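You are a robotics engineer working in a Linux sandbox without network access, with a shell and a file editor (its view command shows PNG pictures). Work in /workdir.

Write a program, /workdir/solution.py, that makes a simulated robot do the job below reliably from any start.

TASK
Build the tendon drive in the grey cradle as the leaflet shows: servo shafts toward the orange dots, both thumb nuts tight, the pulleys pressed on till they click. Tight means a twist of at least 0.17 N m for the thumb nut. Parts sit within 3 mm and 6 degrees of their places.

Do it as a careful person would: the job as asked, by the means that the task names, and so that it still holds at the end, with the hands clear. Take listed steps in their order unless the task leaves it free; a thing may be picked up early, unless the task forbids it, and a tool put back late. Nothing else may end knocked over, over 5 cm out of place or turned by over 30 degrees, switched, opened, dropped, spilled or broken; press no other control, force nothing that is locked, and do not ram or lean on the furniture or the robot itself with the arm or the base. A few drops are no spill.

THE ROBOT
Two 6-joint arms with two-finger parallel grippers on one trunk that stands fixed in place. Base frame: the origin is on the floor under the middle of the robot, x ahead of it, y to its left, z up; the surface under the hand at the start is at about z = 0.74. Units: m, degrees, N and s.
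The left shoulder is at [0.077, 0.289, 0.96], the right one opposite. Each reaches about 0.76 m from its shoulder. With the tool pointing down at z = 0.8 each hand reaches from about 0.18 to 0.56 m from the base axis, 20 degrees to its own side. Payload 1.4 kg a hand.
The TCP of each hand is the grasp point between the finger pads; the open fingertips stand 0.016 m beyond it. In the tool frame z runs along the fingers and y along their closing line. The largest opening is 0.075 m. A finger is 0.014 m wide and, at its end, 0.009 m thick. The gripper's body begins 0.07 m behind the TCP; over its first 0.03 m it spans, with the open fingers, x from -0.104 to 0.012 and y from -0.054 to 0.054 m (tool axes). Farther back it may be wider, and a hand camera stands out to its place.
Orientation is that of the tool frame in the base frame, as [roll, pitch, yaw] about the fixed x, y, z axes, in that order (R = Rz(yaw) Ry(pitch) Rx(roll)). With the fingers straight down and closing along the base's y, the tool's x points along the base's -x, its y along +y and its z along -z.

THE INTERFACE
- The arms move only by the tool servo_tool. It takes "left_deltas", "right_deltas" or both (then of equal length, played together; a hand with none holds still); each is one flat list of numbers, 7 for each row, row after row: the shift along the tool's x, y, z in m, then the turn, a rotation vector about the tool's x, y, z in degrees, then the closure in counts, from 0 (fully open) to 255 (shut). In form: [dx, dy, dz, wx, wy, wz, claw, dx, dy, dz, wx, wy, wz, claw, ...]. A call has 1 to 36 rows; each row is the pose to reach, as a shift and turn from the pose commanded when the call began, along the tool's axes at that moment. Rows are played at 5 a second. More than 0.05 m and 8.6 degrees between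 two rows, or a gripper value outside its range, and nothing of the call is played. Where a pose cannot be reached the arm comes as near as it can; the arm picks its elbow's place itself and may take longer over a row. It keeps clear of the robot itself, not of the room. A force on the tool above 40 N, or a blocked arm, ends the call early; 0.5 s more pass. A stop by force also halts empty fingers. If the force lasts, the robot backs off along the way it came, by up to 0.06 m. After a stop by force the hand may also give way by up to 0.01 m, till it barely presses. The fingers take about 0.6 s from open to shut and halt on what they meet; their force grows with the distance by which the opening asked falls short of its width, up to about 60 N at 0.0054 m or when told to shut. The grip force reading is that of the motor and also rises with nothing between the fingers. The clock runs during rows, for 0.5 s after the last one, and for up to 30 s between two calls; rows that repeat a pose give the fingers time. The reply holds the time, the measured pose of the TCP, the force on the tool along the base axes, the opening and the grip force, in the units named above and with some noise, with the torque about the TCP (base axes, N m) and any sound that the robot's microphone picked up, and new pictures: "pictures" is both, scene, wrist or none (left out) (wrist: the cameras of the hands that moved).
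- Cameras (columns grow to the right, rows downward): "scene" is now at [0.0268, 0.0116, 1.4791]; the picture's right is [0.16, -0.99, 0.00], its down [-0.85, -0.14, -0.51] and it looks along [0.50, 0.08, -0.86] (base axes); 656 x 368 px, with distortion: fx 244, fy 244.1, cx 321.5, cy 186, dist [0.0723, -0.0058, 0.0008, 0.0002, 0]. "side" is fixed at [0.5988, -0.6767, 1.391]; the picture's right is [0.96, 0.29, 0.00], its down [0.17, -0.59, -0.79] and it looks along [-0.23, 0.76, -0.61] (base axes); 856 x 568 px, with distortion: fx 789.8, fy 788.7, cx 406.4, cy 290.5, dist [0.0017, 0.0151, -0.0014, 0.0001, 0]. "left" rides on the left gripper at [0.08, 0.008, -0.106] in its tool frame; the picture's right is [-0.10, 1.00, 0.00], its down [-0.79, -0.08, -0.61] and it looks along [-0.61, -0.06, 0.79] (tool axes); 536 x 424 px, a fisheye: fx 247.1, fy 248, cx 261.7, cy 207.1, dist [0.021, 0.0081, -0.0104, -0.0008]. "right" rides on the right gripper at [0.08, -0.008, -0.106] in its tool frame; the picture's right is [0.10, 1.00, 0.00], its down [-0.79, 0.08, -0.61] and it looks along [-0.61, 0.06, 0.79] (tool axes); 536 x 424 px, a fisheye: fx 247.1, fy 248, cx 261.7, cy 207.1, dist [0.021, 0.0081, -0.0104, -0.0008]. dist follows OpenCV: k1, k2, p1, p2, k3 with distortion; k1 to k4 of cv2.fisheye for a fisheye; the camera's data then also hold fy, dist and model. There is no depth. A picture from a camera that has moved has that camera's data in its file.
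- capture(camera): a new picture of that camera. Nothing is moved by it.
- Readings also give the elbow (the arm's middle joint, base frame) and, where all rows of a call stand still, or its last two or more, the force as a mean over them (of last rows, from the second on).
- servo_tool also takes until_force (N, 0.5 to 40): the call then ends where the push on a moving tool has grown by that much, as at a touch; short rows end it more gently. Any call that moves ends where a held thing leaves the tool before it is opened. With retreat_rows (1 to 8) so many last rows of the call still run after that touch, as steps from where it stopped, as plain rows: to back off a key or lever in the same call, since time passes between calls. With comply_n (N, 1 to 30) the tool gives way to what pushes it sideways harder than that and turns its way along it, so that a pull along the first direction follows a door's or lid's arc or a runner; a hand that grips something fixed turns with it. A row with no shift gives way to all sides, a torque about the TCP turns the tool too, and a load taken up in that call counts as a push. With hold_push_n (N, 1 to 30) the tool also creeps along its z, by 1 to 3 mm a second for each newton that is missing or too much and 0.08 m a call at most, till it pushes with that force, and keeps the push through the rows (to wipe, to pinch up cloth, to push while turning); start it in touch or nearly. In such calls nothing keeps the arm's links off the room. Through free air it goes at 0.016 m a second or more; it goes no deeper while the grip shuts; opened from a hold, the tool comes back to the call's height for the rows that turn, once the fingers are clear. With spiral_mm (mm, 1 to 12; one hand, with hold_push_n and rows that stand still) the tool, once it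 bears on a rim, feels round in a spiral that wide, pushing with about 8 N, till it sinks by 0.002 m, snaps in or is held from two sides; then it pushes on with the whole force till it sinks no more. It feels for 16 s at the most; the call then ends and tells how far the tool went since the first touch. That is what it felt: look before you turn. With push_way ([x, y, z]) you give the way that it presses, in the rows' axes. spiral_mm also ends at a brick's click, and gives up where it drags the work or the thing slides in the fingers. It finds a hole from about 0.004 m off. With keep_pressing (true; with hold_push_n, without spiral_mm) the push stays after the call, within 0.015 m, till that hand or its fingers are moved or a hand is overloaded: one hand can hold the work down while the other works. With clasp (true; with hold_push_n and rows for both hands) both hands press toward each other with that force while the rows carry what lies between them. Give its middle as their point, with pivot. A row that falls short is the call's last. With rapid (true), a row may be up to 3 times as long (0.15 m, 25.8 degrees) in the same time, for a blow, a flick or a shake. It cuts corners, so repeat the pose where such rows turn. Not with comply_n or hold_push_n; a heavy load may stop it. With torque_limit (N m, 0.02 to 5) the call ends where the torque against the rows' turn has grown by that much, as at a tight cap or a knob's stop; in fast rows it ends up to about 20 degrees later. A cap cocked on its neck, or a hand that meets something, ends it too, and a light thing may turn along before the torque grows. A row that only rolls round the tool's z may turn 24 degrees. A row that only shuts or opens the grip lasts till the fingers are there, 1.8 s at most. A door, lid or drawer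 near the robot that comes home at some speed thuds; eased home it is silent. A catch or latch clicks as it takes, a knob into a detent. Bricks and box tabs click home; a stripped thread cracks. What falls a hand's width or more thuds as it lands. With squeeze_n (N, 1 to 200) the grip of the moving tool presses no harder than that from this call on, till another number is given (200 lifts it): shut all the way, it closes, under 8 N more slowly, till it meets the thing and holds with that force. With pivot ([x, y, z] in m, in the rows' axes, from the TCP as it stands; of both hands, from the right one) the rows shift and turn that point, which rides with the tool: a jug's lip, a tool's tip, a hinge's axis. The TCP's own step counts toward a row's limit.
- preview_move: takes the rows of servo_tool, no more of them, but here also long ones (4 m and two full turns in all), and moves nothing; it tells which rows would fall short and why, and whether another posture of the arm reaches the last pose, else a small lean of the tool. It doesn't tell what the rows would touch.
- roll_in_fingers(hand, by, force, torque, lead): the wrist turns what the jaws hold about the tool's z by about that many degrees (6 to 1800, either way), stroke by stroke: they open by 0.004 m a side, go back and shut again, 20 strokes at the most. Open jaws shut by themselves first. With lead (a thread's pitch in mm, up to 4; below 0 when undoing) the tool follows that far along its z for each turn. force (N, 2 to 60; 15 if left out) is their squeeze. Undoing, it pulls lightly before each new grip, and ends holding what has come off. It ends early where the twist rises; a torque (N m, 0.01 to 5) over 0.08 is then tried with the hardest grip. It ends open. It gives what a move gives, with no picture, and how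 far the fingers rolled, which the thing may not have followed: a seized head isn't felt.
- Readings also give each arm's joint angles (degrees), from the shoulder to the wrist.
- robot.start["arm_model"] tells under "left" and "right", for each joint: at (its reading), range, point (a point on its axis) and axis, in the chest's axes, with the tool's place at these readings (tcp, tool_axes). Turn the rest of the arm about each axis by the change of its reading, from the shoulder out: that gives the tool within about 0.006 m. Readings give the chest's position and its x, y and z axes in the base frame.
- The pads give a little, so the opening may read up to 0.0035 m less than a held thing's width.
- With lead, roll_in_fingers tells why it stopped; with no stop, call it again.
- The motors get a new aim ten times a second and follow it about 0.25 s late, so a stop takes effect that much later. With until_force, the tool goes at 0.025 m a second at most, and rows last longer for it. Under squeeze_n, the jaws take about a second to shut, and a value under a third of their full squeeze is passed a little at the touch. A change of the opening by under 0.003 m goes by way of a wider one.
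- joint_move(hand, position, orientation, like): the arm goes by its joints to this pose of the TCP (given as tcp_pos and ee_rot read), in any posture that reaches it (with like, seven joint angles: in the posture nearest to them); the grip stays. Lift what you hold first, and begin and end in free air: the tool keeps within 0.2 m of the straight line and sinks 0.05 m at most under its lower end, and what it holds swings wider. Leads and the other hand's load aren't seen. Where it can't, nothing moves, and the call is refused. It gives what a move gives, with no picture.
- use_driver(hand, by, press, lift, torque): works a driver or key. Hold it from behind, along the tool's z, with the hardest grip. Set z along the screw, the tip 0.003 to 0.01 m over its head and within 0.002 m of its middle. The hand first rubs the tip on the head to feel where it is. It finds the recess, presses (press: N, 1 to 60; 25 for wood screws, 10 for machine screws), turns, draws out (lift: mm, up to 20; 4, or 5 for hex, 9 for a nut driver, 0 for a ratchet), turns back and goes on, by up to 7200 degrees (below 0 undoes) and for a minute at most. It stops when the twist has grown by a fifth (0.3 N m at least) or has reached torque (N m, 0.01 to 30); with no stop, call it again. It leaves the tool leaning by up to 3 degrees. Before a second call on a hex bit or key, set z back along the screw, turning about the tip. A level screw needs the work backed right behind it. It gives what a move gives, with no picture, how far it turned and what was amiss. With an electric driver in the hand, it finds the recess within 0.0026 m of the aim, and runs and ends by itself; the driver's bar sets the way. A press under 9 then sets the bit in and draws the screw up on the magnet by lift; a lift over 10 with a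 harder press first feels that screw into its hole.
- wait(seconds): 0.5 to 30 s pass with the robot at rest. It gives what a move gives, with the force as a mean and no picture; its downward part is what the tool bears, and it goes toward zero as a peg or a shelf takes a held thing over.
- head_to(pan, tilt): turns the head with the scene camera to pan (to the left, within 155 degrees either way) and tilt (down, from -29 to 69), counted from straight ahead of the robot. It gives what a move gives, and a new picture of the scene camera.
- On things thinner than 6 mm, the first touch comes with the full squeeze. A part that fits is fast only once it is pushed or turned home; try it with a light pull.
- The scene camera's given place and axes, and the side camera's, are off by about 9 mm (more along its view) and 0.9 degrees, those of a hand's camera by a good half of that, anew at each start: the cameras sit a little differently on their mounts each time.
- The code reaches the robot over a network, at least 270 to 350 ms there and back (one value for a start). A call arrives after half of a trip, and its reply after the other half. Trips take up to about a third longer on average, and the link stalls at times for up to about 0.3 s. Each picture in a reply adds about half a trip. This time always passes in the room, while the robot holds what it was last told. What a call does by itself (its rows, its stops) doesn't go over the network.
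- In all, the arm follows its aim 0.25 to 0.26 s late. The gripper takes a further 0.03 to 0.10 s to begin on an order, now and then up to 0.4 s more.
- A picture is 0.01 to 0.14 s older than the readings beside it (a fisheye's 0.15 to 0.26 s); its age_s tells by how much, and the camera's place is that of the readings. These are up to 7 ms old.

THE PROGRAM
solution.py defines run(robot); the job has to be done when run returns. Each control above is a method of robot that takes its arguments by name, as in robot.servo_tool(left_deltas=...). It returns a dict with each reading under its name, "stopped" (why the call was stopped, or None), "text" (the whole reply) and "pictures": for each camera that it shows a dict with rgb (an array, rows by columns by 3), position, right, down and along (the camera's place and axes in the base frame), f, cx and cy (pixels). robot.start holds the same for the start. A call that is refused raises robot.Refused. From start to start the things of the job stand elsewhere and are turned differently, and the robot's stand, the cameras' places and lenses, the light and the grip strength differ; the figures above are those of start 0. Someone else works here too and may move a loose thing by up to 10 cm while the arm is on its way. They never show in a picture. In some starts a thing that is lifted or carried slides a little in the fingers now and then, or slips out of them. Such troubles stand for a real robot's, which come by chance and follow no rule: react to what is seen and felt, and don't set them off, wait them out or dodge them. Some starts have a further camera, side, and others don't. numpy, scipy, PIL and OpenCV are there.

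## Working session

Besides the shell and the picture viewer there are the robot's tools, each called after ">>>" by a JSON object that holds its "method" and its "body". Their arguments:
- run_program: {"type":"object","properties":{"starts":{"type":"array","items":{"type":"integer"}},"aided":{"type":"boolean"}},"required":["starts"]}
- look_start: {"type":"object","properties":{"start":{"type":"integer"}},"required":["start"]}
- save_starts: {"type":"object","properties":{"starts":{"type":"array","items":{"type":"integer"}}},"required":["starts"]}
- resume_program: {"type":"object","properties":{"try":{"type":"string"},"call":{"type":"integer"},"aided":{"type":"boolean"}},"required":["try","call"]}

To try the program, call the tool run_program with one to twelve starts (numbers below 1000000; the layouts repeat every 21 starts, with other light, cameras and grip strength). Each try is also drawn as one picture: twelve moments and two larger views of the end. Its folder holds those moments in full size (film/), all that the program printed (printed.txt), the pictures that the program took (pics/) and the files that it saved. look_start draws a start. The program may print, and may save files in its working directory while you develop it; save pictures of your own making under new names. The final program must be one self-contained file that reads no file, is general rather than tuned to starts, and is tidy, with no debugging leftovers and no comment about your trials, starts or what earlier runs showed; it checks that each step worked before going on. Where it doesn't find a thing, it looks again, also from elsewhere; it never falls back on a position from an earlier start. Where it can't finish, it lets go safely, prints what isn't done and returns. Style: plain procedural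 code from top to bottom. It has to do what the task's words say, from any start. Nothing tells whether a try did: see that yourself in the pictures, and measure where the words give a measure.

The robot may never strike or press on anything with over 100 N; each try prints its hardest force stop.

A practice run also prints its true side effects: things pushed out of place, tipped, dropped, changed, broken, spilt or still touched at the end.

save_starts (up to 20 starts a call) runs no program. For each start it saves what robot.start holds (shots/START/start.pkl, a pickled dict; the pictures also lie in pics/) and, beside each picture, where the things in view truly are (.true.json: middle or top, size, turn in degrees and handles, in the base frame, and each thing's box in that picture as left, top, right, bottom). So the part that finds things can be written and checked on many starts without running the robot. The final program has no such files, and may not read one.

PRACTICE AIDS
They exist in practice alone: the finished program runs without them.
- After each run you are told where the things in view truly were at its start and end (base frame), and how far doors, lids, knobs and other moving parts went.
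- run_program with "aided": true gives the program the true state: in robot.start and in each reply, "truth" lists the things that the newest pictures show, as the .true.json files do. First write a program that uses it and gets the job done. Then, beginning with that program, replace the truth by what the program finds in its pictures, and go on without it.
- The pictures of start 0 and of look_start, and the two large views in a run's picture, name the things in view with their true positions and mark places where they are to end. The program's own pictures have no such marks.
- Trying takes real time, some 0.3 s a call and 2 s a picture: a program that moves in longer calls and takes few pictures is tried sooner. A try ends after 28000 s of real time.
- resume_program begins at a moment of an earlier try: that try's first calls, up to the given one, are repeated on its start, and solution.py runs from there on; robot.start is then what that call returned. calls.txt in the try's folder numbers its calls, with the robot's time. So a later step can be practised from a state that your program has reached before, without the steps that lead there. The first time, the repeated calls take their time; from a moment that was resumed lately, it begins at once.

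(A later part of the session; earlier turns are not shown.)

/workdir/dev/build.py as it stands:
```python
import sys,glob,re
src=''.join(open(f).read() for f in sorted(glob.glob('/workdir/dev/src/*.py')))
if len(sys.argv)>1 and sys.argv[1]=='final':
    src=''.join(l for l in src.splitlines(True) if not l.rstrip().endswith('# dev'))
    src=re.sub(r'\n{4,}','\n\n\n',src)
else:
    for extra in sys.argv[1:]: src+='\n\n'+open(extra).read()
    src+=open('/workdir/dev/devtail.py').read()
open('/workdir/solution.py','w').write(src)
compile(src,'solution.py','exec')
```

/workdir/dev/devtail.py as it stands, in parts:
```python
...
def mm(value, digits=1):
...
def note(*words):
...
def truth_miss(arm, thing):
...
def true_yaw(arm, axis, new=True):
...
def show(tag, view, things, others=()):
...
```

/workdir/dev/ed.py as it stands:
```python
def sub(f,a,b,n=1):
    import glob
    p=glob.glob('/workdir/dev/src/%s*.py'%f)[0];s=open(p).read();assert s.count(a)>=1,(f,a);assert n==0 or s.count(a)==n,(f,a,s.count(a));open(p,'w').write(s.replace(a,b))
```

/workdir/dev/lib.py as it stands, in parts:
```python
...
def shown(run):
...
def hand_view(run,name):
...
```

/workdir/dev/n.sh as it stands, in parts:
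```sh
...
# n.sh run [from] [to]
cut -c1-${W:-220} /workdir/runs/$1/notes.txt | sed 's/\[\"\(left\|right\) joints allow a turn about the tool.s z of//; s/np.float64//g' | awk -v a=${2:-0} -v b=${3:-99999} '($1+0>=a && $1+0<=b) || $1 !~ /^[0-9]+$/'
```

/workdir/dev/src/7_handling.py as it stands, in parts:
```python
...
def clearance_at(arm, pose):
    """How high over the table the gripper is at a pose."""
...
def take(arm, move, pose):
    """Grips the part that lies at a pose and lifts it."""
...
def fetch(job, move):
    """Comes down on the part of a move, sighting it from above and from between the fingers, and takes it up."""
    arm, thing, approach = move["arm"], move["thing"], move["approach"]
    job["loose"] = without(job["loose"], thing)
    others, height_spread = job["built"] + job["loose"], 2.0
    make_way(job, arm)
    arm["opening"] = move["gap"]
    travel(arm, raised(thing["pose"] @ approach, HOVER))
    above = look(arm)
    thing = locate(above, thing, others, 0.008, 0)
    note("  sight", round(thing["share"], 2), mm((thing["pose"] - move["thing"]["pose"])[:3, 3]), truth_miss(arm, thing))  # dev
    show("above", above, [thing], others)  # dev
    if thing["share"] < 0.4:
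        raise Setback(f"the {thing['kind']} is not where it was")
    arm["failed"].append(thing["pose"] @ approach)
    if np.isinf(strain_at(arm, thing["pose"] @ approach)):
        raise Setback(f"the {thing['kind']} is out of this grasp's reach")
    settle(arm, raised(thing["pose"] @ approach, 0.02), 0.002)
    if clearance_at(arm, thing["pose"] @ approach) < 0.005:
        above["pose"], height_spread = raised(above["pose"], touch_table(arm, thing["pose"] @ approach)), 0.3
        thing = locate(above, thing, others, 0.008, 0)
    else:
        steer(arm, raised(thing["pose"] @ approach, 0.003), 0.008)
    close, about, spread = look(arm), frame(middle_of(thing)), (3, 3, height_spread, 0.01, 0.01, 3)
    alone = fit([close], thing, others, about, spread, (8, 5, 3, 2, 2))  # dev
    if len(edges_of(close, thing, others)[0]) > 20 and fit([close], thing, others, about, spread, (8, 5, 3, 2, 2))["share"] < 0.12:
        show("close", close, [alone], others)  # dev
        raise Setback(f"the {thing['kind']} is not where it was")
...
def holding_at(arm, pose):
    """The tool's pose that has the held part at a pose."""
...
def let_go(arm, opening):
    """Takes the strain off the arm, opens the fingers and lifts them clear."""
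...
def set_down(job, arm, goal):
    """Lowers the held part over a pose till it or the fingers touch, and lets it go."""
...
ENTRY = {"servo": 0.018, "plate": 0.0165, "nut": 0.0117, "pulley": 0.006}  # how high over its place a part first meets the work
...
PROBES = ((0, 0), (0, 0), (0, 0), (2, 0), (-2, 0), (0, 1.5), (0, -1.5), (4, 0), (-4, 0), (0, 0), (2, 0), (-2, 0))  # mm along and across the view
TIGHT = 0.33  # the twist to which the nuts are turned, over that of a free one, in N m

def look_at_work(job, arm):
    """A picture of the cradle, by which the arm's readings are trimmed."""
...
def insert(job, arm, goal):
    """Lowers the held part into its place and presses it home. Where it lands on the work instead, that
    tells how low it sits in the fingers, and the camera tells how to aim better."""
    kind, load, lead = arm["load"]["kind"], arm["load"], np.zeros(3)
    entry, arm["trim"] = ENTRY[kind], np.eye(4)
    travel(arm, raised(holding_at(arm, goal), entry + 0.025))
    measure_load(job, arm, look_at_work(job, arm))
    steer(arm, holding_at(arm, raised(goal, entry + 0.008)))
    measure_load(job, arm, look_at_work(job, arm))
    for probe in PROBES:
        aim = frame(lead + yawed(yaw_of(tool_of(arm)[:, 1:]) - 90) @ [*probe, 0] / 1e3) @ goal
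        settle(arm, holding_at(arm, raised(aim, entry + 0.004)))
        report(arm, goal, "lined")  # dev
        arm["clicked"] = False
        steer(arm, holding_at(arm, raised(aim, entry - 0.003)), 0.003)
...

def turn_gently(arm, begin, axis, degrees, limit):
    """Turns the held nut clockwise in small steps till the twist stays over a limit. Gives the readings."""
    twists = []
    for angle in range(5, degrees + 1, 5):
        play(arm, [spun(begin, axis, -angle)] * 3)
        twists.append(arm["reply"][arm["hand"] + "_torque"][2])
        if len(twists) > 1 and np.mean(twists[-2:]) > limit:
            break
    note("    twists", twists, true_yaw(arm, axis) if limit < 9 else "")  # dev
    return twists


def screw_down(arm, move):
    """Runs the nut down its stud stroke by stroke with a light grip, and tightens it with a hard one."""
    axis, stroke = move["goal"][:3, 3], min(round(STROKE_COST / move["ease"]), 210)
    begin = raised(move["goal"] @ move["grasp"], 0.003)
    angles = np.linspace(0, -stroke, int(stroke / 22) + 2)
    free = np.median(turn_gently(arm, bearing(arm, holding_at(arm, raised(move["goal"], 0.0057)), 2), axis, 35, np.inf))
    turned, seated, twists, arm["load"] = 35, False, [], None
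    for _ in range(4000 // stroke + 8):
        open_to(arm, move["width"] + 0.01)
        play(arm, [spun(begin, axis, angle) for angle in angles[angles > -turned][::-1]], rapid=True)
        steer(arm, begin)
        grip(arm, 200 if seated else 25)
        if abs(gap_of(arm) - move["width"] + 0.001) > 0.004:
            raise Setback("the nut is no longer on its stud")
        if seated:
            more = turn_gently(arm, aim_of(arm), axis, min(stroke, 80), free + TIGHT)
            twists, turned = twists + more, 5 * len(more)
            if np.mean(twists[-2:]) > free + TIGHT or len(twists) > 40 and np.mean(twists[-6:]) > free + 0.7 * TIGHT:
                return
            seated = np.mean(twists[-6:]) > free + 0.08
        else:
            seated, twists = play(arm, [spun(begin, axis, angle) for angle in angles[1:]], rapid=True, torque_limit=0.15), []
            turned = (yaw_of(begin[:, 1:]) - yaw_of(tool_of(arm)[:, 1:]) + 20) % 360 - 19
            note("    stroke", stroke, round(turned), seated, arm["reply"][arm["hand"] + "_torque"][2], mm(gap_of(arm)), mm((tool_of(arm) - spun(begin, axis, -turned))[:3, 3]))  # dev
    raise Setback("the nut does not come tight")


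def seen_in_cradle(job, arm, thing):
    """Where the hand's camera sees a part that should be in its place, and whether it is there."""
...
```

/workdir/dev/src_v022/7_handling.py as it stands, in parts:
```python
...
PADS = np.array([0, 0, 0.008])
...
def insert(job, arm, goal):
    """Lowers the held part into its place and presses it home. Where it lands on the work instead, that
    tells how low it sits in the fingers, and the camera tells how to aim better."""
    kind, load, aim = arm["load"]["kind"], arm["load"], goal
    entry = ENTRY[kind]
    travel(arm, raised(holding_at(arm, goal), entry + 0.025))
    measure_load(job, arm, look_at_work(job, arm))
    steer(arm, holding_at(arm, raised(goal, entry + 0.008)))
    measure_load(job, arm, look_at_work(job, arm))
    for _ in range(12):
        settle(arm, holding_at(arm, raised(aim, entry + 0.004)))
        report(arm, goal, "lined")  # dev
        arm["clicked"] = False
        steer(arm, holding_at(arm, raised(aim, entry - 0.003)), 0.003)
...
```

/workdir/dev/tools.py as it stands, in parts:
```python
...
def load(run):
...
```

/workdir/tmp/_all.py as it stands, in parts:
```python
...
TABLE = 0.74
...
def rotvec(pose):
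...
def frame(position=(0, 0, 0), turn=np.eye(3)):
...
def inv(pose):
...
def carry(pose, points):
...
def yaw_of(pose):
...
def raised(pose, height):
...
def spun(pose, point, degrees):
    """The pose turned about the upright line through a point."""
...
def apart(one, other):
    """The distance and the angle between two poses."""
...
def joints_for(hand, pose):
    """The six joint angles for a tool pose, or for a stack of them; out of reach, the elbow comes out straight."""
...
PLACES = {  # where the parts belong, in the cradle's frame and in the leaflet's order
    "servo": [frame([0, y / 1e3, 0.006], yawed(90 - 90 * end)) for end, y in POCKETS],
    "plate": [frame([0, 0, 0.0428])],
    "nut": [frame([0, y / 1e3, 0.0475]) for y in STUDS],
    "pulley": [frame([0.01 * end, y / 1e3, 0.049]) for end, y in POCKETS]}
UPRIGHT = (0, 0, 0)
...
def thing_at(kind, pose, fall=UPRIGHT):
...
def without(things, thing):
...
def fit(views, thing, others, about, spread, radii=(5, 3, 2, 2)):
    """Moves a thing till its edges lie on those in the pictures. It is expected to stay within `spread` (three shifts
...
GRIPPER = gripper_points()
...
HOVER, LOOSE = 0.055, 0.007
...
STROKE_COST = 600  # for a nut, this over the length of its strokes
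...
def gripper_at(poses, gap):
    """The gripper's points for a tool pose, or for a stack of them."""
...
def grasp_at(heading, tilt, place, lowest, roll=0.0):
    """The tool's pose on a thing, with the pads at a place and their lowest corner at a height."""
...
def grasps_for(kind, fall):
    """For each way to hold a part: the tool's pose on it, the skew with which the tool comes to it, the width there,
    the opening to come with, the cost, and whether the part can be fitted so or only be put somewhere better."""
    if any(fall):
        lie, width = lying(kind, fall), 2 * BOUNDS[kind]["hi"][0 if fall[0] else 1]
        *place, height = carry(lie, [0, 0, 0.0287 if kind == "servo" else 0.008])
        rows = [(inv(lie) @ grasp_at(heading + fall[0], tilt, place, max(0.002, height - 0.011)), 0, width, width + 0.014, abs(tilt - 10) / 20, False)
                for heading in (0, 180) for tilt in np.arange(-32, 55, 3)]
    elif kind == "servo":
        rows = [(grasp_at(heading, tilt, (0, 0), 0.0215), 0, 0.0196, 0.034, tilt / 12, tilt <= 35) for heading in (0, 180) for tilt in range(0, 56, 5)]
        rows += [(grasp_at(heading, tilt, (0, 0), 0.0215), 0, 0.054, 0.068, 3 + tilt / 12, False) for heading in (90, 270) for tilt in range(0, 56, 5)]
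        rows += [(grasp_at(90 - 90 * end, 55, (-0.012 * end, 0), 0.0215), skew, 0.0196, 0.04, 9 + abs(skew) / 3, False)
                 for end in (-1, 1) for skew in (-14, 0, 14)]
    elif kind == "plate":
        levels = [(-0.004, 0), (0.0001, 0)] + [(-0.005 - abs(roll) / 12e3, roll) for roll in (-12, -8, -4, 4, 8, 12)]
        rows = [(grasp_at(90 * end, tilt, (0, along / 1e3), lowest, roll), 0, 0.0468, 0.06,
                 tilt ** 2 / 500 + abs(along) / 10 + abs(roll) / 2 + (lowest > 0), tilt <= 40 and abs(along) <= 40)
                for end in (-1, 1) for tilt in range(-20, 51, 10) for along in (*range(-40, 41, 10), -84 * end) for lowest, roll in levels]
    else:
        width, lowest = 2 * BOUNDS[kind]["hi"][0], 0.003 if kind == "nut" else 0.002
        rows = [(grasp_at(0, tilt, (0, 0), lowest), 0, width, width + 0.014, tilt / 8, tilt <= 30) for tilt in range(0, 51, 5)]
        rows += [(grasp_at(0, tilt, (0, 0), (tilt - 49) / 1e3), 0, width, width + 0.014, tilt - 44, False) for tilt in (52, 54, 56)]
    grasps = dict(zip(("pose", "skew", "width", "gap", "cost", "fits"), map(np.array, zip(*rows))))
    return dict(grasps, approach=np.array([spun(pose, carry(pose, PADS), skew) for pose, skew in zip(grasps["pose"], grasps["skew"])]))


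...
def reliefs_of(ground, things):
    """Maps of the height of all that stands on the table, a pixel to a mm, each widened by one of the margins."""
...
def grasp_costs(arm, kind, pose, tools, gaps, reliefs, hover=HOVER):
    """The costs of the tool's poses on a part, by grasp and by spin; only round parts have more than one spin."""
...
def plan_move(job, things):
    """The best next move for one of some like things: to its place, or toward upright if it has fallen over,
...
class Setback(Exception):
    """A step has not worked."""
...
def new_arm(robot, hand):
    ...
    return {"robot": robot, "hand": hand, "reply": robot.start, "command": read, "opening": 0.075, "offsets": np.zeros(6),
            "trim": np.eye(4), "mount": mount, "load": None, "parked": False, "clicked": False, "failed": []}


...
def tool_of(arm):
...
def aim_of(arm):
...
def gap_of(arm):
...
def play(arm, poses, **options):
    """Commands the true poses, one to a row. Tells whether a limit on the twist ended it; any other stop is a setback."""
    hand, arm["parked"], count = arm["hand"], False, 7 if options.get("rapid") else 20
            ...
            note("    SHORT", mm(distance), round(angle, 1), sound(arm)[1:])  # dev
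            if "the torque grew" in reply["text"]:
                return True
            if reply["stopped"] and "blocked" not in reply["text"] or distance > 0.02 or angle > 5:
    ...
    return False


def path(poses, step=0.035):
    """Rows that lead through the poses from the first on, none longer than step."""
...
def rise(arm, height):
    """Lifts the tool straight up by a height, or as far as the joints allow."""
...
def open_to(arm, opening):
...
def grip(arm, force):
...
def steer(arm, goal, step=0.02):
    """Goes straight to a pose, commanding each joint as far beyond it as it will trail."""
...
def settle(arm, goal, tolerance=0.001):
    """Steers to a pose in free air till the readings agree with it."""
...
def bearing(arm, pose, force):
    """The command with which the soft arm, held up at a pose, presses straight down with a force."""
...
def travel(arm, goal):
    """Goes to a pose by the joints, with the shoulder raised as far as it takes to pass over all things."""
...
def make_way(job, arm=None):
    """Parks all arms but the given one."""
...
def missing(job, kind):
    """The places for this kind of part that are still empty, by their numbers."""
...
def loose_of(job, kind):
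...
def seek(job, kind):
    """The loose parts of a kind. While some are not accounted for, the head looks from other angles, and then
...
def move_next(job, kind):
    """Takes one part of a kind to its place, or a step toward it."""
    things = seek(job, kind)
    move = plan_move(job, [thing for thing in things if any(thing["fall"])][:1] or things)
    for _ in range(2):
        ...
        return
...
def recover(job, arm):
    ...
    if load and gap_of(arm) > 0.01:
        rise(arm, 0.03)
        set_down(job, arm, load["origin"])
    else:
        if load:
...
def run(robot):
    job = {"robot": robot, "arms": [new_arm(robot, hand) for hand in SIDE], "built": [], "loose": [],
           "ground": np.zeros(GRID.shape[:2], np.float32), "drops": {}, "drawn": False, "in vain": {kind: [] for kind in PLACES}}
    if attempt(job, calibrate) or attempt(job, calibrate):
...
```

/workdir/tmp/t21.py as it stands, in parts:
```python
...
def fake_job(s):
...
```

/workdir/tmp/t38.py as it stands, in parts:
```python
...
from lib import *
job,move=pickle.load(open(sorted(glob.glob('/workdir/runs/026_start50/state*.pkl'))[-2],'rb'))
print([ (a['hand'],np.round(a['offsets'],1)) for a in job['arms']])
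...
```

```bash
cd /workdir; cp -r dev/src dev/src_v027; python3 - <<'E'
import sys;sys.path.insert(0,'/workdir/dev')
from ed import sub
sub('4','''        rows += [(grasp_at(0, tilt, (0, 0), (tilt - 49) / 1e3), 0, width, width + 0.014, tilt - 44, False) for tilt in (52, 54, 56)]
''','''        rows += [(grasp_at(0, tilt, (-short / 1e3, 0), low / 1e3), 0, width, width + 0.014, cost, False)
                 for tilt, low, short, cost in ((53, 2, 1, 7), (55, 2, 2, 8), (56, 3, 4, 10), (57, 5, 5, 13), (58, 8, 4, 17))]
''')
sub('7','''    if clearance_at(arm, thing["pose"] @ approach) < 0.005:
''','''    heights = gripper_at(thing["pose"] @ approach, move["gap"])[:, 2] - TABLE
    if heights.min() < 0.005 and GRIPPER[heights.argmin(), 2] > 0:
''')
sub('7','others, height_spread = job["built"] + job["loose"], 2.0','others, height_spread = job["built"] + job["loose"], 2.5')
sub('5','''            if "the torque grew" in reply["text"]:
''','''            if "the torque grew" in reply["text"] or "left the tool" in reply["text"] and not arm["load"]:
''')
sub('5','''Tells whether a limit on the twist ended it; any other stop is a setback."""''','''Tells whether a twist ended it; any other stop is a setback."""''')
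sub('5','''"clicked": False, "failed": []}''','''"clicked": False, "failed": [], "free twist": 0.05}''')
s=open('dev/src/7_handling.py').read()
a=s.index('def turn_gently');
s=s[:a]+'''def turn_gently(arm, begin, axis, degrees, limit):
    """Turns the held nut clockwise in small steps, till the twist stays over a limit or the grip slips. Gives the twists."""
    twists, gap = [], gap_of(arm)
    for angle in range(5, degrees + 1, 5):
        if play(arm, [spun(begin, axis, -angle)] * 3) or gap_of(arm) < gap - 0.0012:
            break
        twists.append(arm["reply"][arm["hand"] + "_torque"][2])
        if len(twists) > 2 and np.median(twists[-3:]) > limit:
            break
    note("    twists", twists, mm(gap), mm(gap_of(arm)), mm(carry(tool_of(arm), PADS) - axis), true_yaw(arm, axis) if limit < 9 else "")  # dev
    return twists


def start_nut(arm, goal):
    """Starts the held nut on its thread, and notes the twist of a nut that runs free."""
    twists = turn_gently(arm, bearing(arm, holding_at(arm, raised(goal, 0.0057)), 2), goal[:3, 3], 35, np.inf)
    arm["free twist"], arm["load"] = np.median(twists or arm["free twist"]), None


def screw_down(arm, move):
    """Runs the nut down its stud stroke by stroke with a light grip, and tightens it with a hard one."""
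    axis, stroke, low = move["goal"][:3, 3], min(round(STROKE_COST / move["ease"]), 210), move["goal"] @ move["grasp"]
    high, angles = raised(low, 0.003), np.linspace(0, -stroke, int(stroke / 22) + 2)
    seated, twists, free = False, [], arm["free twist"]
    for _ in range(4000 // stroke + 10):
        open_to(arm, move["width"] + 0.01)
        turned = (yaw_of(high[:, 1:]) - yaw_of(tool_of(arm)[:, 1:]) + 20) % 360 - 21
        play(arm, [spun(high, axis, angle) for angle in angles[angles > -turned][::-1]], rapid=True)
        settle(arm, low) if seated else steer(arm, high)
        grip(arm, 200 if seated else 25)
        if abs(gap_of(arm) - move["width"] + 0.001) > 0.004:
            raise Setback("the fingers missed the nut on its stud")
        if seated:
            twists += turn_gently(arm, aim_of(arm), axis, min(stroke, 60), free + TIGHT)
            if np.median(twists[-3:]) > free + TIGHT or len(twists) > 40 and np.median(twists[-9:]) > free + 0.8 * TIGHT:
                return
            seated = np.mean(twists[-6:]) > free + 0.08
        else:
            seated, twists = play(arm, [spun(high, axis, angle) for angle in angles[1:]], rapid=True, torque_limit=0.15), [0.0] * 2
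            note("    stroke", stroke, round(turned), seated, arm["reply"][arm["hand"] + "_torque"][2], mm(gap_of(arm)), mm(carry(tool_of(arm), PADS) - axis))  # dev
    raise Setback("the nut does not come tight")


def seen_in_cradle(job, move):
    """Looks from above for the part of a move at its place, or else over it. Gives it as seen, and whether it sits."""
    arm, kind, goal = move["arm"], move["thing"]["kind"], move["goal"]
    view, others = look_at_work(job, arm), job["built"] + job["loose"]
    fits = [fit([view], thing_at(kind, raised(goal, share * ENTRY[kind])), others, goal, (3, 3, 3, 2, 2, 3), (6, 4, 3, 2)) for share in (0, 0.5, 1)]
    sits = fits[0]["share"] > 0.35 and apart(fits[0]["pose"], goal)[0] < 0.003
    note("  check", [round(seen["share"], 2) for seen in fits], mm((fits[0]["pose"] - goal)[:3, 3]), np.round(np.degrees(rotvec(inv(goal) @ fits[0]["pose"])), 1), truth_miss(arm, thing_at(kind, goal)))  # dev
    show("check", view, fits[:1], job["built"])  # dev
    return fits[0] if sits else max(fits, key=lambda seen: seen["share"]), sits and (kind != "pulley" or arm["clicked"])


def install(job, move):
    """Fits the part of a move in its place, lets it go and looks whether it sits."""
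    arm, kind, goal = move["arm"], move["thing"]["kind"], move["goal"]
    if arm["load"]:
        arm["trim"] = np.eye(4)
        travel(arm, raised(holding_at(arm, goal), ENTRY[kind] + 0.025))
    job["begun"] = move
    if arm["load"]:
        insert(job, arm, goal)
    if kind == "nut":
        if arm["load"]:
            start_nut(arm, goal)
        screw_down(arm, move)
    let_go(arm, move["width"] + LOOSE)
    if not seen_in_cradle(job, move)[1]:
        raise Setback(f"the {kind} does not sit in its place")
    job["built"].append(dict(thing_at(kind, goal), place=move["place"]))
    job["begun"] = None


def go_on_with(job, move):
    """Looks again at a place where a fitting went wrong. A part that lies there is taken up and fitted anew,
    unless it sits or is a nut on its stud."""
    arm, kind, goal = move["arm"], move["thing"]["kind"], move["goal"]
    make_way(job, arm)
    arm["opening"], arm["trim"], job["begun"] = move["width"] + LOOSE, np.eye(4), None
    travel(arm, raised(goal @ move["grasp"], 0.04))
    seen, sits = seen_in_cradle(job, move)
    if seen["share"] < 0.45:
        raise Setback(f"the {kind} is no longer at its place")
    pose = frame(seen["pose"][:3, 3], goal[:3, :3])
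    steer(arm, raised(pose @ move["grasp"], 0.003), 0.015)
    if not (sits or kind == "nut" and np.linalg.norm((pose - goal)[:2, 3]) < 0.003):
        take(arm, dict(move, approach=move["grasp"]), pose)
    install(job, move)
'''
open('dev/src/7_handling.py','w').write(s)
sub('7','''    entry, arm["trim"] = ENTRY[kind], np.eye(4)
    travel(arm, raised(holding_at(arm, goal), entry + 0.025))
''','''    entry = ENTRY[kind]
''')
sub('7','TIGHT = 0.33 ','TIGHT = 0.29 ')
sub('8','''    things = seek(job, kind)
''','''    if job["begun"]:
        go_on_with(job, job["begun"])
        return
    things = seek(job, kind)
''')
sub('8','''        rise(arm, 0.03)
        set_down(job, arm, load["origin"])
''','''        job["begun"] = None
        rise(arm, 0.03)
        set_down(job, arm, load["origin"])
''')
sub('8','''"drawn": False, "in vain"''','''"drawn": False, "begun": None, "in vain"''')
E
grep -n "def insert" -A12 dev/src/7_handling.py
```

```text
212:def insert(job, arm, goal):
213-    """Lowers the held part into its place and presses it home. Where it lands on the work instead, that
214-    tells how low it sits in the fingers, and the camera tells how to aim better."""
215-    kind, load, lead = arm["load"]["kind"], arm["load"], np.zeros(3)
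216-    entry = ENTRY[kind]
217-    measure_load(job, arm, look_at_work(job, arm))
218-    steer(arm, holding_at(arm, raised(goal, entry + 0.008)))
219-    measure_load(job, arm, look_at_work(job, arm))
220-    for probe in PROBES:
221-        aim = frame(lead + yawed(yaw_of(tool_of(arm)[:, 1:]) - 90) @ [*probe, 0] / 1e3) @ goal
222-        settle(arm, holding_at(arm, raised(aim, entry + 0.004)))
223-        report(arm, goal, "lined")  # dev
224-        arm["clicked"] = False
```

```bash
cd /workdir; python3 - <<'E'
import sys;sys.path.insert(0,'/workdir/dev')
from ed import sub
sub('7','''    kind, load, lead = arm["load"]["kind"], arm["load"], np.zeros(3)
    entry = ENTRY[kind]
''','''    load, lead = arm["load"], np.zeros(3)
    kind, entry = load["kind"], ENTRY[load["kind"]]
''')
sub('7','''        arm["clicked"] = False
''','')
sub('7','''origin=move["origin"])
    rise(arm, HOVER)
''','''origin=move["origin"])
    arm["clicked"] = False
    rise(arm, HOVER)
''')
E
cat > tmp/t40.py <<'E'
import sys;sys.path.insert(0,'/workdir/dev')
from lib import *
for run in ('026_start46','026_start58','026_start56','026_start50'):
    S=shown(run)
    for name in S:
        if name.endswith('check'):
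            v,e,c=hand_view(run,name)
            built=e['others'];th=e['things'][0];cr=built[0]['pose']
            out=[]
            kinds=[th['kind']]+([list(PLACES)[list(PLACES).index(th['kind'])+1]] if th['kind']!='pulley' else [])
            for kind in kinds:
              for k,p in enumerate(PLACES[kind]):
                g=cr@p
                if any(b['kind']==kind and b.get('place')==k for b in built) or (kind==th['kind'] and apart(g,th['pose'])[0]<0.01): continue
                if np.linalg.norm((g-th['pose'])[:2,3])>0.06: continue
                fits=[fit([v],thing_at(kind,raised(g,s*ENTRY[kind])),built+[th],g,(3,3,3,2,2,3),(6,4,3,2)) for s in (0,.5,1)]
                out.append((kind,k,[round(float(f['share']),2) for f in fits],round(apart(fits[0]['pose'],g)[0]*1e3,1)))
            print(run[-2:],name,th['kind'],round(th['share'],2),out)
E
python3 tmp/t40.py | sed 's/np.float64//g'
```

```text
46 052_check servo 0.67 [('servo', 0, [0.48, 0.14, 0.34], (3.1)), ('servo', 2, [0.38, 0.08, 0.15], (4.4)), ('plate', 0, [0.04, 0.04, 0.03], (2.2))]
46 084_check servo 0.56 [('plate', 0, [0.08, 0.09, 0.08], (3.5))]
46 142_check servo 0.67 [('plate', 0, [0.04, 0.06, 0.03], (2.1))]
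46 201_check plate 0.95 []
46 334_check nut 0.95 [('pulley', 2, [0.0, 0.02, 0.03], (2.4))]
46 507_check nut 0.98 [('pulley', 0, [0.09, 0.09, 0.1], (4.1))]
46 585_check pulley 0.85 [('pulley', 0, [0.14, 0.12, 0.04], (3.1)), ('pulley', 2, [0.12, 0.11, 0.09], (3.8))]
46 619_check pulley 0.93 []
46 682_check pulley 0.93 []
58 051_check servo 0.77 [('servo', 0, [0.11, 0.04, 0.34], (2.2)), ('servo', 2, [0.13, 0.03, 0.17], (3.2)), ('plate', 0, [0.03, 0.02, 0.05], (1.9))]
58 086_check servo 0.71 [('plate', 0, [0.03, 0.07, 0.03], (0.5))]
58 140_check servo 0.78 [('plate', 0, [0.05, 0.03, 0.02], (2.3))]
58 174_check plate 0.97 []
58 302_check nut 0.92 [('pulley', 0, [0.06, 0.05, 0.05], (3.4))]
58 459_check nut 0.77 [('pulley', 2, [0.08, 0.08, 0.05], (0.4))]
58 559_check pulley 0.97 [('pulley', 1, [0.11, 0.13, 0.12], (5.3))]
58 589_check pulley 0.95 [('pulley', 2, [0.04, 0.08, 0.04], (0.8))]
58 623_check pulley 0.96 []
56 052_check servo 0.7 [('servo', 0, [0.35, 0.12, 0.28], (3.4)), ('servo', 2, [0.16, 0.06, 0.11], (3.9)), ('plate', 0, [0.03, 0.02, 0.04], (1.1))]
56 109_check servo 0.53 [('plate', 0, [0.05, 0.05, 0.02], (1.8))]
56 166_check servo 0.62 [('plate', 0, [0.1, 0.1, 0.04], (2.6))]
56 233_check plate 0.95 []
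56 369_check nut 0.95 [('pulley', 0, [0.08, 0.14, 0.11], (4.9))]
50 053_check servo 0.85 [('servo', 0, [0.14, 0.14, 0.19], (1.4)), ('servo', 2, [0.15, 0.1, 0.2], (2.8)), ('plate', 0, [0.02, 0.11, 0.07], (1.6))]
50 081_check servo 0.62 [('plate', 0, [0.06, 0.06, 0.06], (2.1))]
50 111_check servo 0.66 [('plate', 0, [0.05, 0.06, 0.1], (1.5))]
50 198_check plate 0.96 []
50 344_check nut 0.84 [('pulley', 2, [0.15, 0.13, 0.08], (3.1))]
```

```bash
cd /workdir; python3 - <<'E'
import sys;sys.path.insert(0,'/workdir/dev')
from ed import sub
sub('7','''    unless it sits or is a nut on its stud."""''','''    unless it is a nut on its stud or a pulley that has clicked home."""''')
sub('7','''    if seen["share"] < 0.45:
        raise Setback(f"the {kind} is no longer at its place")''','''    if seen["share"] < 0.3:
        raise Setback(f"the {kind} is no longer at its place")''')
sub('7','''    if not (sits or kind == "nut" and np.linalg.norm((pose - goal)[:2, 3]) < 0.003):''','''    if not (kind == "pulley" and sits or kind == "nut" and np.linalg.norm((pose - goal)[:2, 3]) < 0.003):''')
E
cat > tmp/t41.py <<'E'
import sys;sys.path.insert(0,'/workdir/dev')
from lib import *
for run in ('026_start45','026_start50','026_start51'):
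    fs=sorted(glob.glob(f'/workdir/runs/{run}/state*.pkl'))
    job,move=pickle.load(open(fs[-2],'rb'))
    for a in job['arms']: a['failed']=[]
    print(run,fs[-2][-12:],[(t['kind'][:2],mm(t['pose'][:2,3],0),round(yaw_of(t['pose']))) for t in job['loose']],[b['kind'][:2] for b in job['built']])
    for kind in ('nut','pulley'):
        for th in loose_of(job,kind):
            if not missing(job,kind): continue
            t0=time.time();m=plan_move(job,[th]);g=th['pose']@m['approach']
            print('  ',kind,mm(th['pose'][:2,3],0),m['arm']['hand'],'tilt',round(np.degrees(np.arcsin(-g[2,0]))),m['place'],mm(m['goal'][:2,3],0),round(m['cost'],1),np.round(joints_for(m['arm']['hand'],g)-m['arm']['offsets']),round(time.time()-t0,1))
E
python3 tmp/t41.py; python3 tmp/t21.py nut,pulley 2>&1 | tail -n 30 | cut -c1-200
```

```text
026_start45 state457.pkl [('re', [590.0, -49.0], -12), ('pu', [721.0, -166.0], 0), ('pu', [479.0, -171.0], 0), ('pu', [576.0, 132.0], 0), ('nu', [687.0, 6.0], 0)] ['cr', 'se', 'se', 'se', 'pl', 'nu']
   nut [687.0, 6.0] left tilt 50 None [384.0, -184.0] 19.4 [25. 83. 30. 16. 86. -6.] 10.7
   pulley [721.0, -166.0] right tilt 50 None [384.0, 168.0] 11.5 [11. 75. 48.  9. 90.  6.] 11.7
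   pulley [479.0, -171.0] right tilt 0 0 [502.0, -35.0] 2.5 [11. 53. 80. 49. 89. 77.] 0.6
   pulley [576.0, 132.0] left tilt 20 1 [481.0, 2.0] 4.1 [19. 64. 57. 39. 90. -5.] 0.4
026_start50 state406.pkl [('re', [646.0, -79.0], -14), ('pu', [454.0, -67.0], 0), ('pu', [474.0, -185.0], 0), ('pu', [436.0, 88.0], 0), ('nu', [753.0, 109.0], 0)] ['cr', 'se', 'se', 'se', 'pl', 'nu']
   nut [753.0, 109.0] left tilt 57 None [448.0, -248.0] 24.5 [14. 85. 31.  8. 84. -4.] 6.3
   pulley [454.0, -67.0] right tilt 30 1 [536.0, 2.0] 5.2 [ 33.  41. 104.  11. 104.  27.] 0.3
   pulley [474.0, -185.0] right tilt 30 1 [536.0, 2.0] 5.2 [ 20.  39. 108.  15. 111.  43.] 0.4
   pulley [436.0, 88.0] left tilt 30 2 [556.0, 40.0] 5.2 [ 34.  38. 110.  11. 109.  39.] 0.5
026_start51 state777.pkl [('re', [618.0, 148.0], -2)] ['cr', 'se', 'se', 'se', 'pl', 'nu', 'nu', 'pu', 'pu']
0 | se | pl | nu | pu 0s
1 | se | pl | nu | pu 0s
2 | se | pl | nu | pu 0s
3 | se | pl | nu | pu 0s
4 | se | pl | nu | pu 0s
5 | se | pl | nu | pu 0s
6 | se | pl | nu | pu 0s
7 | se | pl | nu | pu 0s
8 | se | pl | nu | pu 0s
9 | se | pl | nu | pu 0s
10 | se | pl | nu | pu 0s
11 | se | pl | nu | pu 0s
12 | se | pl | nu | pu 0s
13 | se | pl | nu | pu 0s
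14 | se | pl | nu | pu 0s
15 | se | pl | nu | pu 0s
16 | se | pl | nu | pu 0s
17 | se | pl | nu | pu 0s
18 | se | pl | nu | pu 0s
19 | se | pl | nu | pu 0s
20 | se | pl | nu | pu 0s
```

```bash
cd /workdir; cat tmp/t21.py; python3 tmp/t21.py nu,pu 2>&1 | tail -n 30 | cut -c1-200; grep "MOVE\|SETBACK\|survey" runs/026_start51/notes.txt | tail -n 22 | cut -c1-150
```

```text
import sys;sys.path.insert(0,'/workdir/dev')
from lib import *
def fake_job(s):
    T=truth_things(s);cx,cy=CP[s]
    ground=np.zeros(GRID.shape[:2],np.float32);ground[GRID[...,1]>cy+0.42]=0.4;ground[GRID[...,0]<cx-0.155]=0.0001
    ground=np.maximum(ground,np.clip((GRID[...,0]-cx-0.275)*3.5,0,0.4)*(GRID[...,1]>cy-0.17)*(GRID[...,1]<cy+0.17)).astype(np.float32);ground[(GRID[...,1]<cy-0.42)]=0.05
    return dict(arms=[dict(hand=h,offsets=np.zeros(6),failed=[]) for h in SIDE],built=T[:1],loose=T[1:],ground=ground)
def describe(m):
    g=m['thing']['pose']@m['approach'];tilt=np.degrees(np.arcsin(-g[2,0]));roll=np.degrees(np.arcsin(g[2,1]));kind=m['thing']['kind'];h=m['grasp']
    skew=apart(m['approach'],m['grasp'])[1]
    e=[joints_for(m['arm']['hand'],raised(p,0.02))[2] for p in (g,m['goal']@m['grasp'])]
    return '%s%s%.0f%s(%.0f%s)'%(m['arm']['hand'][0].upper(),'*' if m['place'] is None else '',tilt,'/%.0f/r%.0f/s%.0f'%((h[1,3]+0.008*h[1,2])*1e3,roll,skew) if kind=='plate' else 'e' if m['width']>0.05 else '',m['cost'],''.join(' %s%.0f'%(n,x) for n,x in zip('ab',e) if x<40))
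if __name__=='__main__':
  kinds=[a for a in sys.argv[1:] if not a.isdigit()] or list(PLACES)
  for s in [int(a) for a in sys.argv[1:] if a.isdigit()] or range(21):
    job=fake_job(s);out=[];t0=time.time()
    for kind in PLACES:
        out.append('| '+kind[:2])
        if kind not in kinds:
            job['loose']=[t for t in job['loose'] if t['kind']!=kind];job['built']+=[dict(thing_at(kind,job['built'][0]['pose']@p),place=n) for n,p in enumerate(PLACES[kind])];continue
        while missing(job,kind) and any(t['kind']==kind for t in job['loose']) and len(out)<25:
            m=plan_move(job,[t for t in job['loose'] if t['kind']==kind])
            if np.isinf(m['cost']): out.append('FAIL');job['loose']=[t for t in job['loose'] if t['kind']!=kind];break
            out.append(describe(m))
            job['loose']=[t for t in job['loose'] if t is not m['thing']]
            if m['place'] is None: job['loose'].append(thing_at(kind,m['goal']))
            else: job['built'].append(dict(thing_at(kind,m['goal']),place=m['place']))
    print(s,' '.join(out),'%.0fs'%(time.time()-t0),flush=True)
0 | se | pl | nu | pu 0s
1 | se | pl | nu | pu 0s
2 | se | pl | nu | pu 0s
3 | se | pl | nu | pu 0s
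4 | se | pl | nu | pu 0s
5 | se | pl | nu | pu 0s
6 | se | pl | nu | pu 0s
7 | se | pl | nu | pu 0s
8 | se | pl | nu | pu 0s
9 | se | pl | nu | pu 0s
10 | se | pl | nu | pu 0s
11 | se | pl | nu | pu 0s
12 | se | pl | nu | pu 0s
13 | se | pl | nu | pu 0s
14 | se | pl | nu | pu 0s
15 | se | pl | nu | pu 0s
16 | se | pl | nu | pu 0s
17 | se | pl | nu | pu 0s
18 | se | pl | nu | pu 0s
19 | se | pl | nu | pu 0s
20 | se | pl | nu | pu 0s
688 1394s MOVE pulley [720.  64.] 0 left tilt 56 width 28.1 -> None [384.  72.] -80 cost 18.4
695 1418s SETBACK the pulley is not where it was
702 1432s survey [('re', 618.0, 148.0, 0), ('pu', 722.0, 69.0, 0.63)]
702 1432s MOVE pulley [722.  69.] 0 left tilt 56 width 28.1 -> None [384.  72.] -80 cost 20.3
705 1451s MOVE pulley [720.  64.] 0 left tilt 56 width 28.1 -> None [384.  72.] -80 cost 20.4
714 1477s SETBACK the pulley is not where it was
721 1491s survey [('re', 618.0, 148.0, 0), ('pu', 722.0, 70.0, 0.7)]
721 1491s MOVE pulley [722.  70.] 0 left tilt 56 width 28.1 -> None [384.  72.] -80 cost 22.3
724 1508s MOVE pulley [720.  64.] 0 left tilt 56 width 28.1 -> None [384.  72.] -80 cost 22.4
734 1533s SETBACK the pulley is not where it was
741 1547s survey [('re', 618.0, 148.0, 0), ('pu', 721.0, 70.0, 0.63)]
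741 1547s MOVE pulley [721.  70.] 0 left tilt 56 width 28.1 -> None [384.  72.] -80 cost 22.7
744 1564s MOVE pulley [721.  66.] 0 left tilt 56 width 28.1 -> None [384.  72.] -80 cost 23.4
751 1585s SETBACK the pulley is not where it was
758 1599s survey [('re', 618.0, 148.0, 0), ('pu', 721.0, 70.0, 0.63)]
758 1599s MOVE pulley [721.  70.] 0 left tilt 56 width 28.1 -> None [384.  72.] -80 cost 24.3
761 1614s MOVE pulley [721.  64.] 0 left tilt 56 width 28.1 -> None [384.  72.] -80 cost 24.4
771 1639s SETBACK the pulley is not where it was
778 1654s survey [('re', 618.0, 148.0, 0), ('pu', 722.0, 69.0, 0.63)]
778 1654s MOVE pulley [722.  69.] 0 left tilt 56 width 28.1 -> None [384.  72.] -80 cost 26.4
781 1670s MOVE pulley [721.  64.] 0 left tilt 56 width 28.1 -> None [384.  72.] -80 cost 25.8
791 1697s SETBACK the pulley is not where it was
```

```bash
cd /workdir; python3 dev/build.py; timeout 500 python3 tmp/t21.py nut pulley 2>&1 | tail -n 30 | cut -c1-200
```

```text
0 | se | pl | nu R-0(3) R25(8 b39) | pu R-0(3) R25(5) R*45(12) L10(3) 24s
1 | se | pl | nu R10(4) L30(9) | pu R20(4) R30(5) R*35(10) L-0(2) 16s
2 | se | pl | nu R20(6) L*40(12) L-0(3) | pu R-0(2) L-0(2) R15(4) 19s
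3 | se | pl | nu R*45(13) L5(3) FAIL | pu R-0(2) L20(4) R*45(13) L15(4) 40s
4 | se | pl | nu L-0(3) R*45(13) R10(4) | pu R20(4) R25(5) R*55(12) L-0(2) 22s
5 | se | pl | nu R-0(3) L5(5) | pu L-0(2) R-0(2) R20(4) 4s
6 | se | pl | nu L-0(3) R30(7) | pu L-0(2) L-0(3) L30(5) 4s
7 | se | pl | nu R25(6) R*50(12) L-0(3) | pu R-0(2) R-0(2) R25(5) 23s
8 | se | pl | nu L20(7 b39) L*56(19 a39) R15(7 b37) | pu R25(5) R30(7) R30(7) 15s
9 | se | pl | nu R10(4) L30(10) | pu L10(3) R25(5) L*55(13) L-0(2) 24s
10 | se | pl | nu L-0(3) L20(6) | pu L-0(2) L10(4) L25(5) 5s
11 | se | pl | nu L5(4) L15(6) | pu L-0(2) L-0(2) L20(4) 5s
12 | se | pl | nu R5(4) L20(6) | pu R-0(2) L-0(2) R15(4) 4s
13 | se | pl | nu R-0(3) L-0(4) | pu R-0(2) L10(3) R10(3) 5s
14 | se | pl | nu L5(4) R25(6) | pu R-0(2) R-0(3) R25(5) 4s
15 | se | pl | nu L-0(3) L15(5) | pu R-0(2) R-0(2) R25(5) 5s
16 | se | pl | nu R5(3) R*56(16) L5(3) | pu R-0(2) L-0(2) R15(4) 20s
17 | se | pl | nu R5(4) L20(6) | pu L-0(2) R20(4) R30(5) 4s
18 | se | pl | nu L-0(3) R-0(3) | pu R-0(2) R30(5) FAIL 29s
19 | se | pl | nu L-0(3) L-0(3) | pu L-0(2) R-0(2) L10(3) 5s
20 | se | pl | nu R5(5) R*30(11) L-0(3) | pu L-0(2) L-0(2) L-0(2) 22s
```

```bash
cd /workdir; cat > tmp/t42.py <<'E'
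import sys;sys.path.insert(0,'/workdir/dev');sys.path.insert(0,'/workdir/tmp')
from t21 import *
s=int(sys.argv[1]);kind=sys.argv[2]
job=fake_job(s)
for k in PLACES:
    if k==kind:break
    job['loose']=[t for t in job['loose'] if t['kind']!=k];job['built']+=[dict(thing_at(k,job['built'][0]['pose']@p),place=n) for n,p in enumerate(PLACES[k])]
print([(t['kind'][:2],mm(t['pose'][:2,3],0),round(yaw_of(t['pose']))) for t in job['loose']])
th=max(loose_of(job,kind),key=lambda t:t['pose'][0,3])
G=grasps_for(kind,UPRIGHT)
for name,rel in (('all',reliefs_of(job['ground'],job['built']+without(job['loose'],th))),('ground',reliefs_of(job['ground'],[])),('none',reliefs_of(0*job['ground'],[]))):
  for arm in job['arms']:
    c=grasp_costs(arm,kind,th['pose'],G['approach'],G['gap'],rel)
    print(name,arm['hand'],[(round(np.degrees(np.arcsin(-G['pose'][i][2,0]))),10*int(j),round(float(c[i,j]),1)) for i,j in zip(*np.nonzero(np.isfinite(c)))])
E
python3 tmp/t42.py 3 nut; python3 tmp/t42.py 18 pulley;  grep "MOVE\|SETBACK\|survey\|inspect" runs/026_start45/notes.txt | tail -n 24 | cut -c1-190
```

```text
[('re', [584.0, -53.0], -13), ('pu', [468.0, -169.0], 103), ('pu', [569.0, 125.0], 91), ('pu', [702.0, -167.0], 159), ('nu', [676.0, -105.0], 13), ('nu', [695.0, -4.0], 56)]
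all left []
all right []
ground left [(53, 270, 13.6), (53, 280, 10.2), (55, 260, 13.0), (55, 270, 4.2), (55, 280, 3.0), (55, 290, 5.5), (56, 260, 5.9), (56, 270, 2.0), (56, 280, 1.4), (56, 290, 2.5), (56, 300, 10.3), (57, 260, 3.2), (57, 270, 0.8), (57, 280, 0.4), (57, 290, 1.3), (57, 300, 5.7), (58, 260, 2.5), (58, 270, 0.4), (58, 280, 0.4), (58, 290, 0.8), (58, 300, 4.2)]
ground right [(53, 320, 8.0), (53, 330, 5.8), (53, 340, 9.5), (55, 310, 8.1), (55, 320, 2.6), (55, 330, 1.9), (55, 340, 2.9), (55, 350, 11.5), (56, 310, 3.8), (56, 320, 1.1), (56, 330, 0.5), (56, 340, 1.4), (56, 350, 5.4), (57, 310, 2.2), (57, 320, 0.4), (57, 330, 0.4), (57, 340, 0.4), (57, 350, 2.9), (58, 300, 12.8), (58, 310, 1.6), (58, 320, 0.4), (58, 330, 0.4), (58, 340, 0.4), (58, 350, 2.3)]
none left [(53, 270, 13.6), (53, 280, 10.2), (55, 260, 13.0), (55, 270, 4.2), (55, 280, 3.0), (55, 290, 5.5), (56, 260, 5.9), (56, 270, 2.0), (56, 280, 1.4), (56, 290, 2.5), (56, 300, 10.3), (57, 260, 3.2), (57, 270, 0.8), (57, 280, 0.4), (57, 290, 1.3), (57, 300, 5.7), (58, 260, 2.5), (58, 270, 0.4), (58, 280, 0.4), (58, 290, 0.8), (58, 300, 4.2)]
none right [(53, 320, 8.0), (53, 330, 5.8), (53, 340, 9.5), (55, 310, 8.1), (55, 320, 2.6), (55, 330, 1.9), (55, 340, 2.9), (55, 350, 11.5), (56, 310, 3.8), (56, 320, 1.1), (56, 330, 0.5), (56, 340, 1.4), (56, 350, 5.4), (57, 310, 2.2), (57, 320, 0.4), (57, 330, 0.4), (57, 340, 0.4), (57, 350, 2.9), (58, 300, 12.8), (58, 310, 1.6), (58, 320, 0.4), (58, 330, 0.4), (58, 340, 0.4), (58, 350, 2.3)]
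[('re', [510.0, 67.0], 2), ('pu', [358.0, -153.0], 25), ('pu', [578.0, -45.0], 9), ('pu', [661.0, -49.0], -134)]
all left []
all right []
ground left []
ground right []
none left [(50, 100, 14.4), (53, 90, 5.2), (53, 100, 2.6), (53, 110, 2.8), (53, 120, 6.7), (55, 80, 7.9), (55, 90, 1.7), (55, 100, 0.4), (55, 110, 0.6), (55, 120, 2.3), (55, 130, 13.1), (56, 80, 3.9), (56, 90, 0.4), (56, 100, 0.4), (56, 110, 0.4), (56, 120, 0.8), (56, 130, 6.2), (57, 80, 2.2), (57, 90, 0.4), (57, 100, 0.3), (57, 110, 0.3), (57, 120, 0.4), (57, 130, 3.5), (58, 80, 1.6), (58, 90, 0.4), (58, 100, 0.3), (58, 110, 0.3), (58, 120, 0.4), (58, 130, 2.6)]
none right [(40, 140, 12.0), (40, 150, 6.1), (40, 160, 5.4), (40, 170, 9.2), (45, 130, 2.9), (45, 140, 0.4), (45, 150, 0.4), (45, 160, 0.3), (45, 170, 0.4), (45, 180, 1.6), (45, 190, 11.6), (50, 120, 2.5), (50, 130, 0.3), (50, 140, 0.3), (50, 150, 0.3), (50, 160, 0.3), (50, 170, 0.3), (50, 180, 0.3), (50, 190, 0.8), (53, 120, 0.4), (53, 130, 0.3), (53, 140, 0.3), (53, 150, 0.2), (53, 160, 0.2), (53, 170, 0.2), (53, 180, 0.3), (53, 190, 0.3), (53, 200, 5.1), (55, 110, 7.4), (55, 120, 0.3), (55, 130, 0.3), (55, 140, 0.2), (55, 150, 0.2), (55, 160, 0.2), (55, 170, 0.2), (55, 180, 0.3), (55, 190, 0.3), (55, 200, 2.2), (56, 110, 4.5), (56, 120, 0.3), (56, 130, 0.3), (56, 140, 0.2), (56, 150, 0.2), (56, 160, 0.2), (56, 170, 0.2), (56, 180, 0.2), (56, 190, 0.3), (56, 200, 1.1), (57, 110, 2.8), (57, 120, 0.3), (57, 130, 0.2), (57, 140, 0.2), (57, 150, 0.2), (57, 160, 0.2), (57, 170, 0.2), (57, 180, 0.2), (57, 190, 0.3), (57, 200, 0.4), (58, 110, 2.3), (58, 120, 0.3), (58, 130, 0.2), (58, 140, 0.2), (58, 150, 0.2), (58, 160, 0.2), (58, 170, 0.2), (58, 180, 0.2), (58, 190, 0.3), (58, 200, 0.4)]
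403 875s MOVE nut [691.   4.] 0 left tilt 54 width 24.4 -> None [ 384. -184.] -80 cost 24.6
409 898s   inspect 0.81 [ 0.7 -1.8  0. ] 0 (0, 0, 0)
409 898s MOVE nut [692.   2.] 0 left tilt 56 width 24.4 -> None [ 384. -184.] -80 cost 24.8
422 928s SETBACK the fingers missed the nut
429 941s survey [('re', 590.0, -49.0, 0), ('pu', 479.0, -170.0, 0.91), ('pu', 576.0, 133.0, 0.79), ('pu', 722.0, -166.0, 0.73), ('nu', 691.0, 6.0, 0.97)]
429 941s MOVE nut [691.   6.] 0 left tilt 54 width 24.4 -> None [ 384. -184.] -80 cost 26.3
432 959s   inspect 0.81 [-4.1 -1.2  0. ] 0 (0, 0, 0)
432 959s MOVE nut [687.   5.] 0 left tilt -0 width 24.4 -> 0 [493. -83.] 1 cost inf
432 959s SETBACK the nut is out of the hands' reach
438 978s survey [('re', 590.0, -49.0, 0), ('pu', 479.0, -170.0, 0.91), ('pu', 721.0, -166.0, 0.76), ('pu', 576.0, 132.0, 0.72), ('nu', 687.0, 5.0, 0.81)]
438 978s MOVE nut [687.   5.] 0 left tilt -0 width 24.4 -> 0 [493. -83.] 1 cost inf
441 998s   inspect 0.82 [0.1 0.1 0. ] 0 (0, 0, 0)
441 998s MOVE nut [687.   5.] 0 left tilt -0 width 24.4 -> 0 [493. -83.] 1 cost inf
441 998s SETBACK the nut is out of the hands' reach
448 1020s survey [('re', 590.0, -49.0, 0), ('pu', 721.0, -166.0, 0.77), ('pu', 479.0, -171.0, 0.76), ('pu', 576.0, 132.0, 0.72), ('nu', 687.0, 5.0, 0.82)]
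448 1020s MOVE nut [687.   5.] 0 left tilt -0 width 24.4 -> 0 [493. -83.] 1 cost inf
451 1039s   inspect 0.86 [0.1 0.1 0. ] 0 (0, 0, 0)
451 1039s MOVE nut [687.   6.] 0 left tilt -0 width 24.4 -> 0 [493. -83.] 1 cost inf
451 1039s SETBACK the nut is out of the hands' reach
458 1060s survey [('re', 590.0, -49.0, 0), ('pu', 479.0, -170.0, 0.91), ('pu', 576.0, 132.0, 0.79), ('pu', 721.0, -166.0, 0.76), ('nu', 687.0, 6.0, 0.86)]
458 1060s MOVE nut [687.   6.] 0 left tilt -0 width 24.4 -> 0 [493. -83.] 1 cost inf
461 1078s   inspect 0.86 [ 0.1 -0.5  0. ] 0 (0, 0, 0)
461 1078s MOVE nut [687.   5.] 0 left tilt -0 width 24.4 -> 0 [493. -83.] 1 cost inf
461 1078s SETBACK the nut is out of the hands' reach
```

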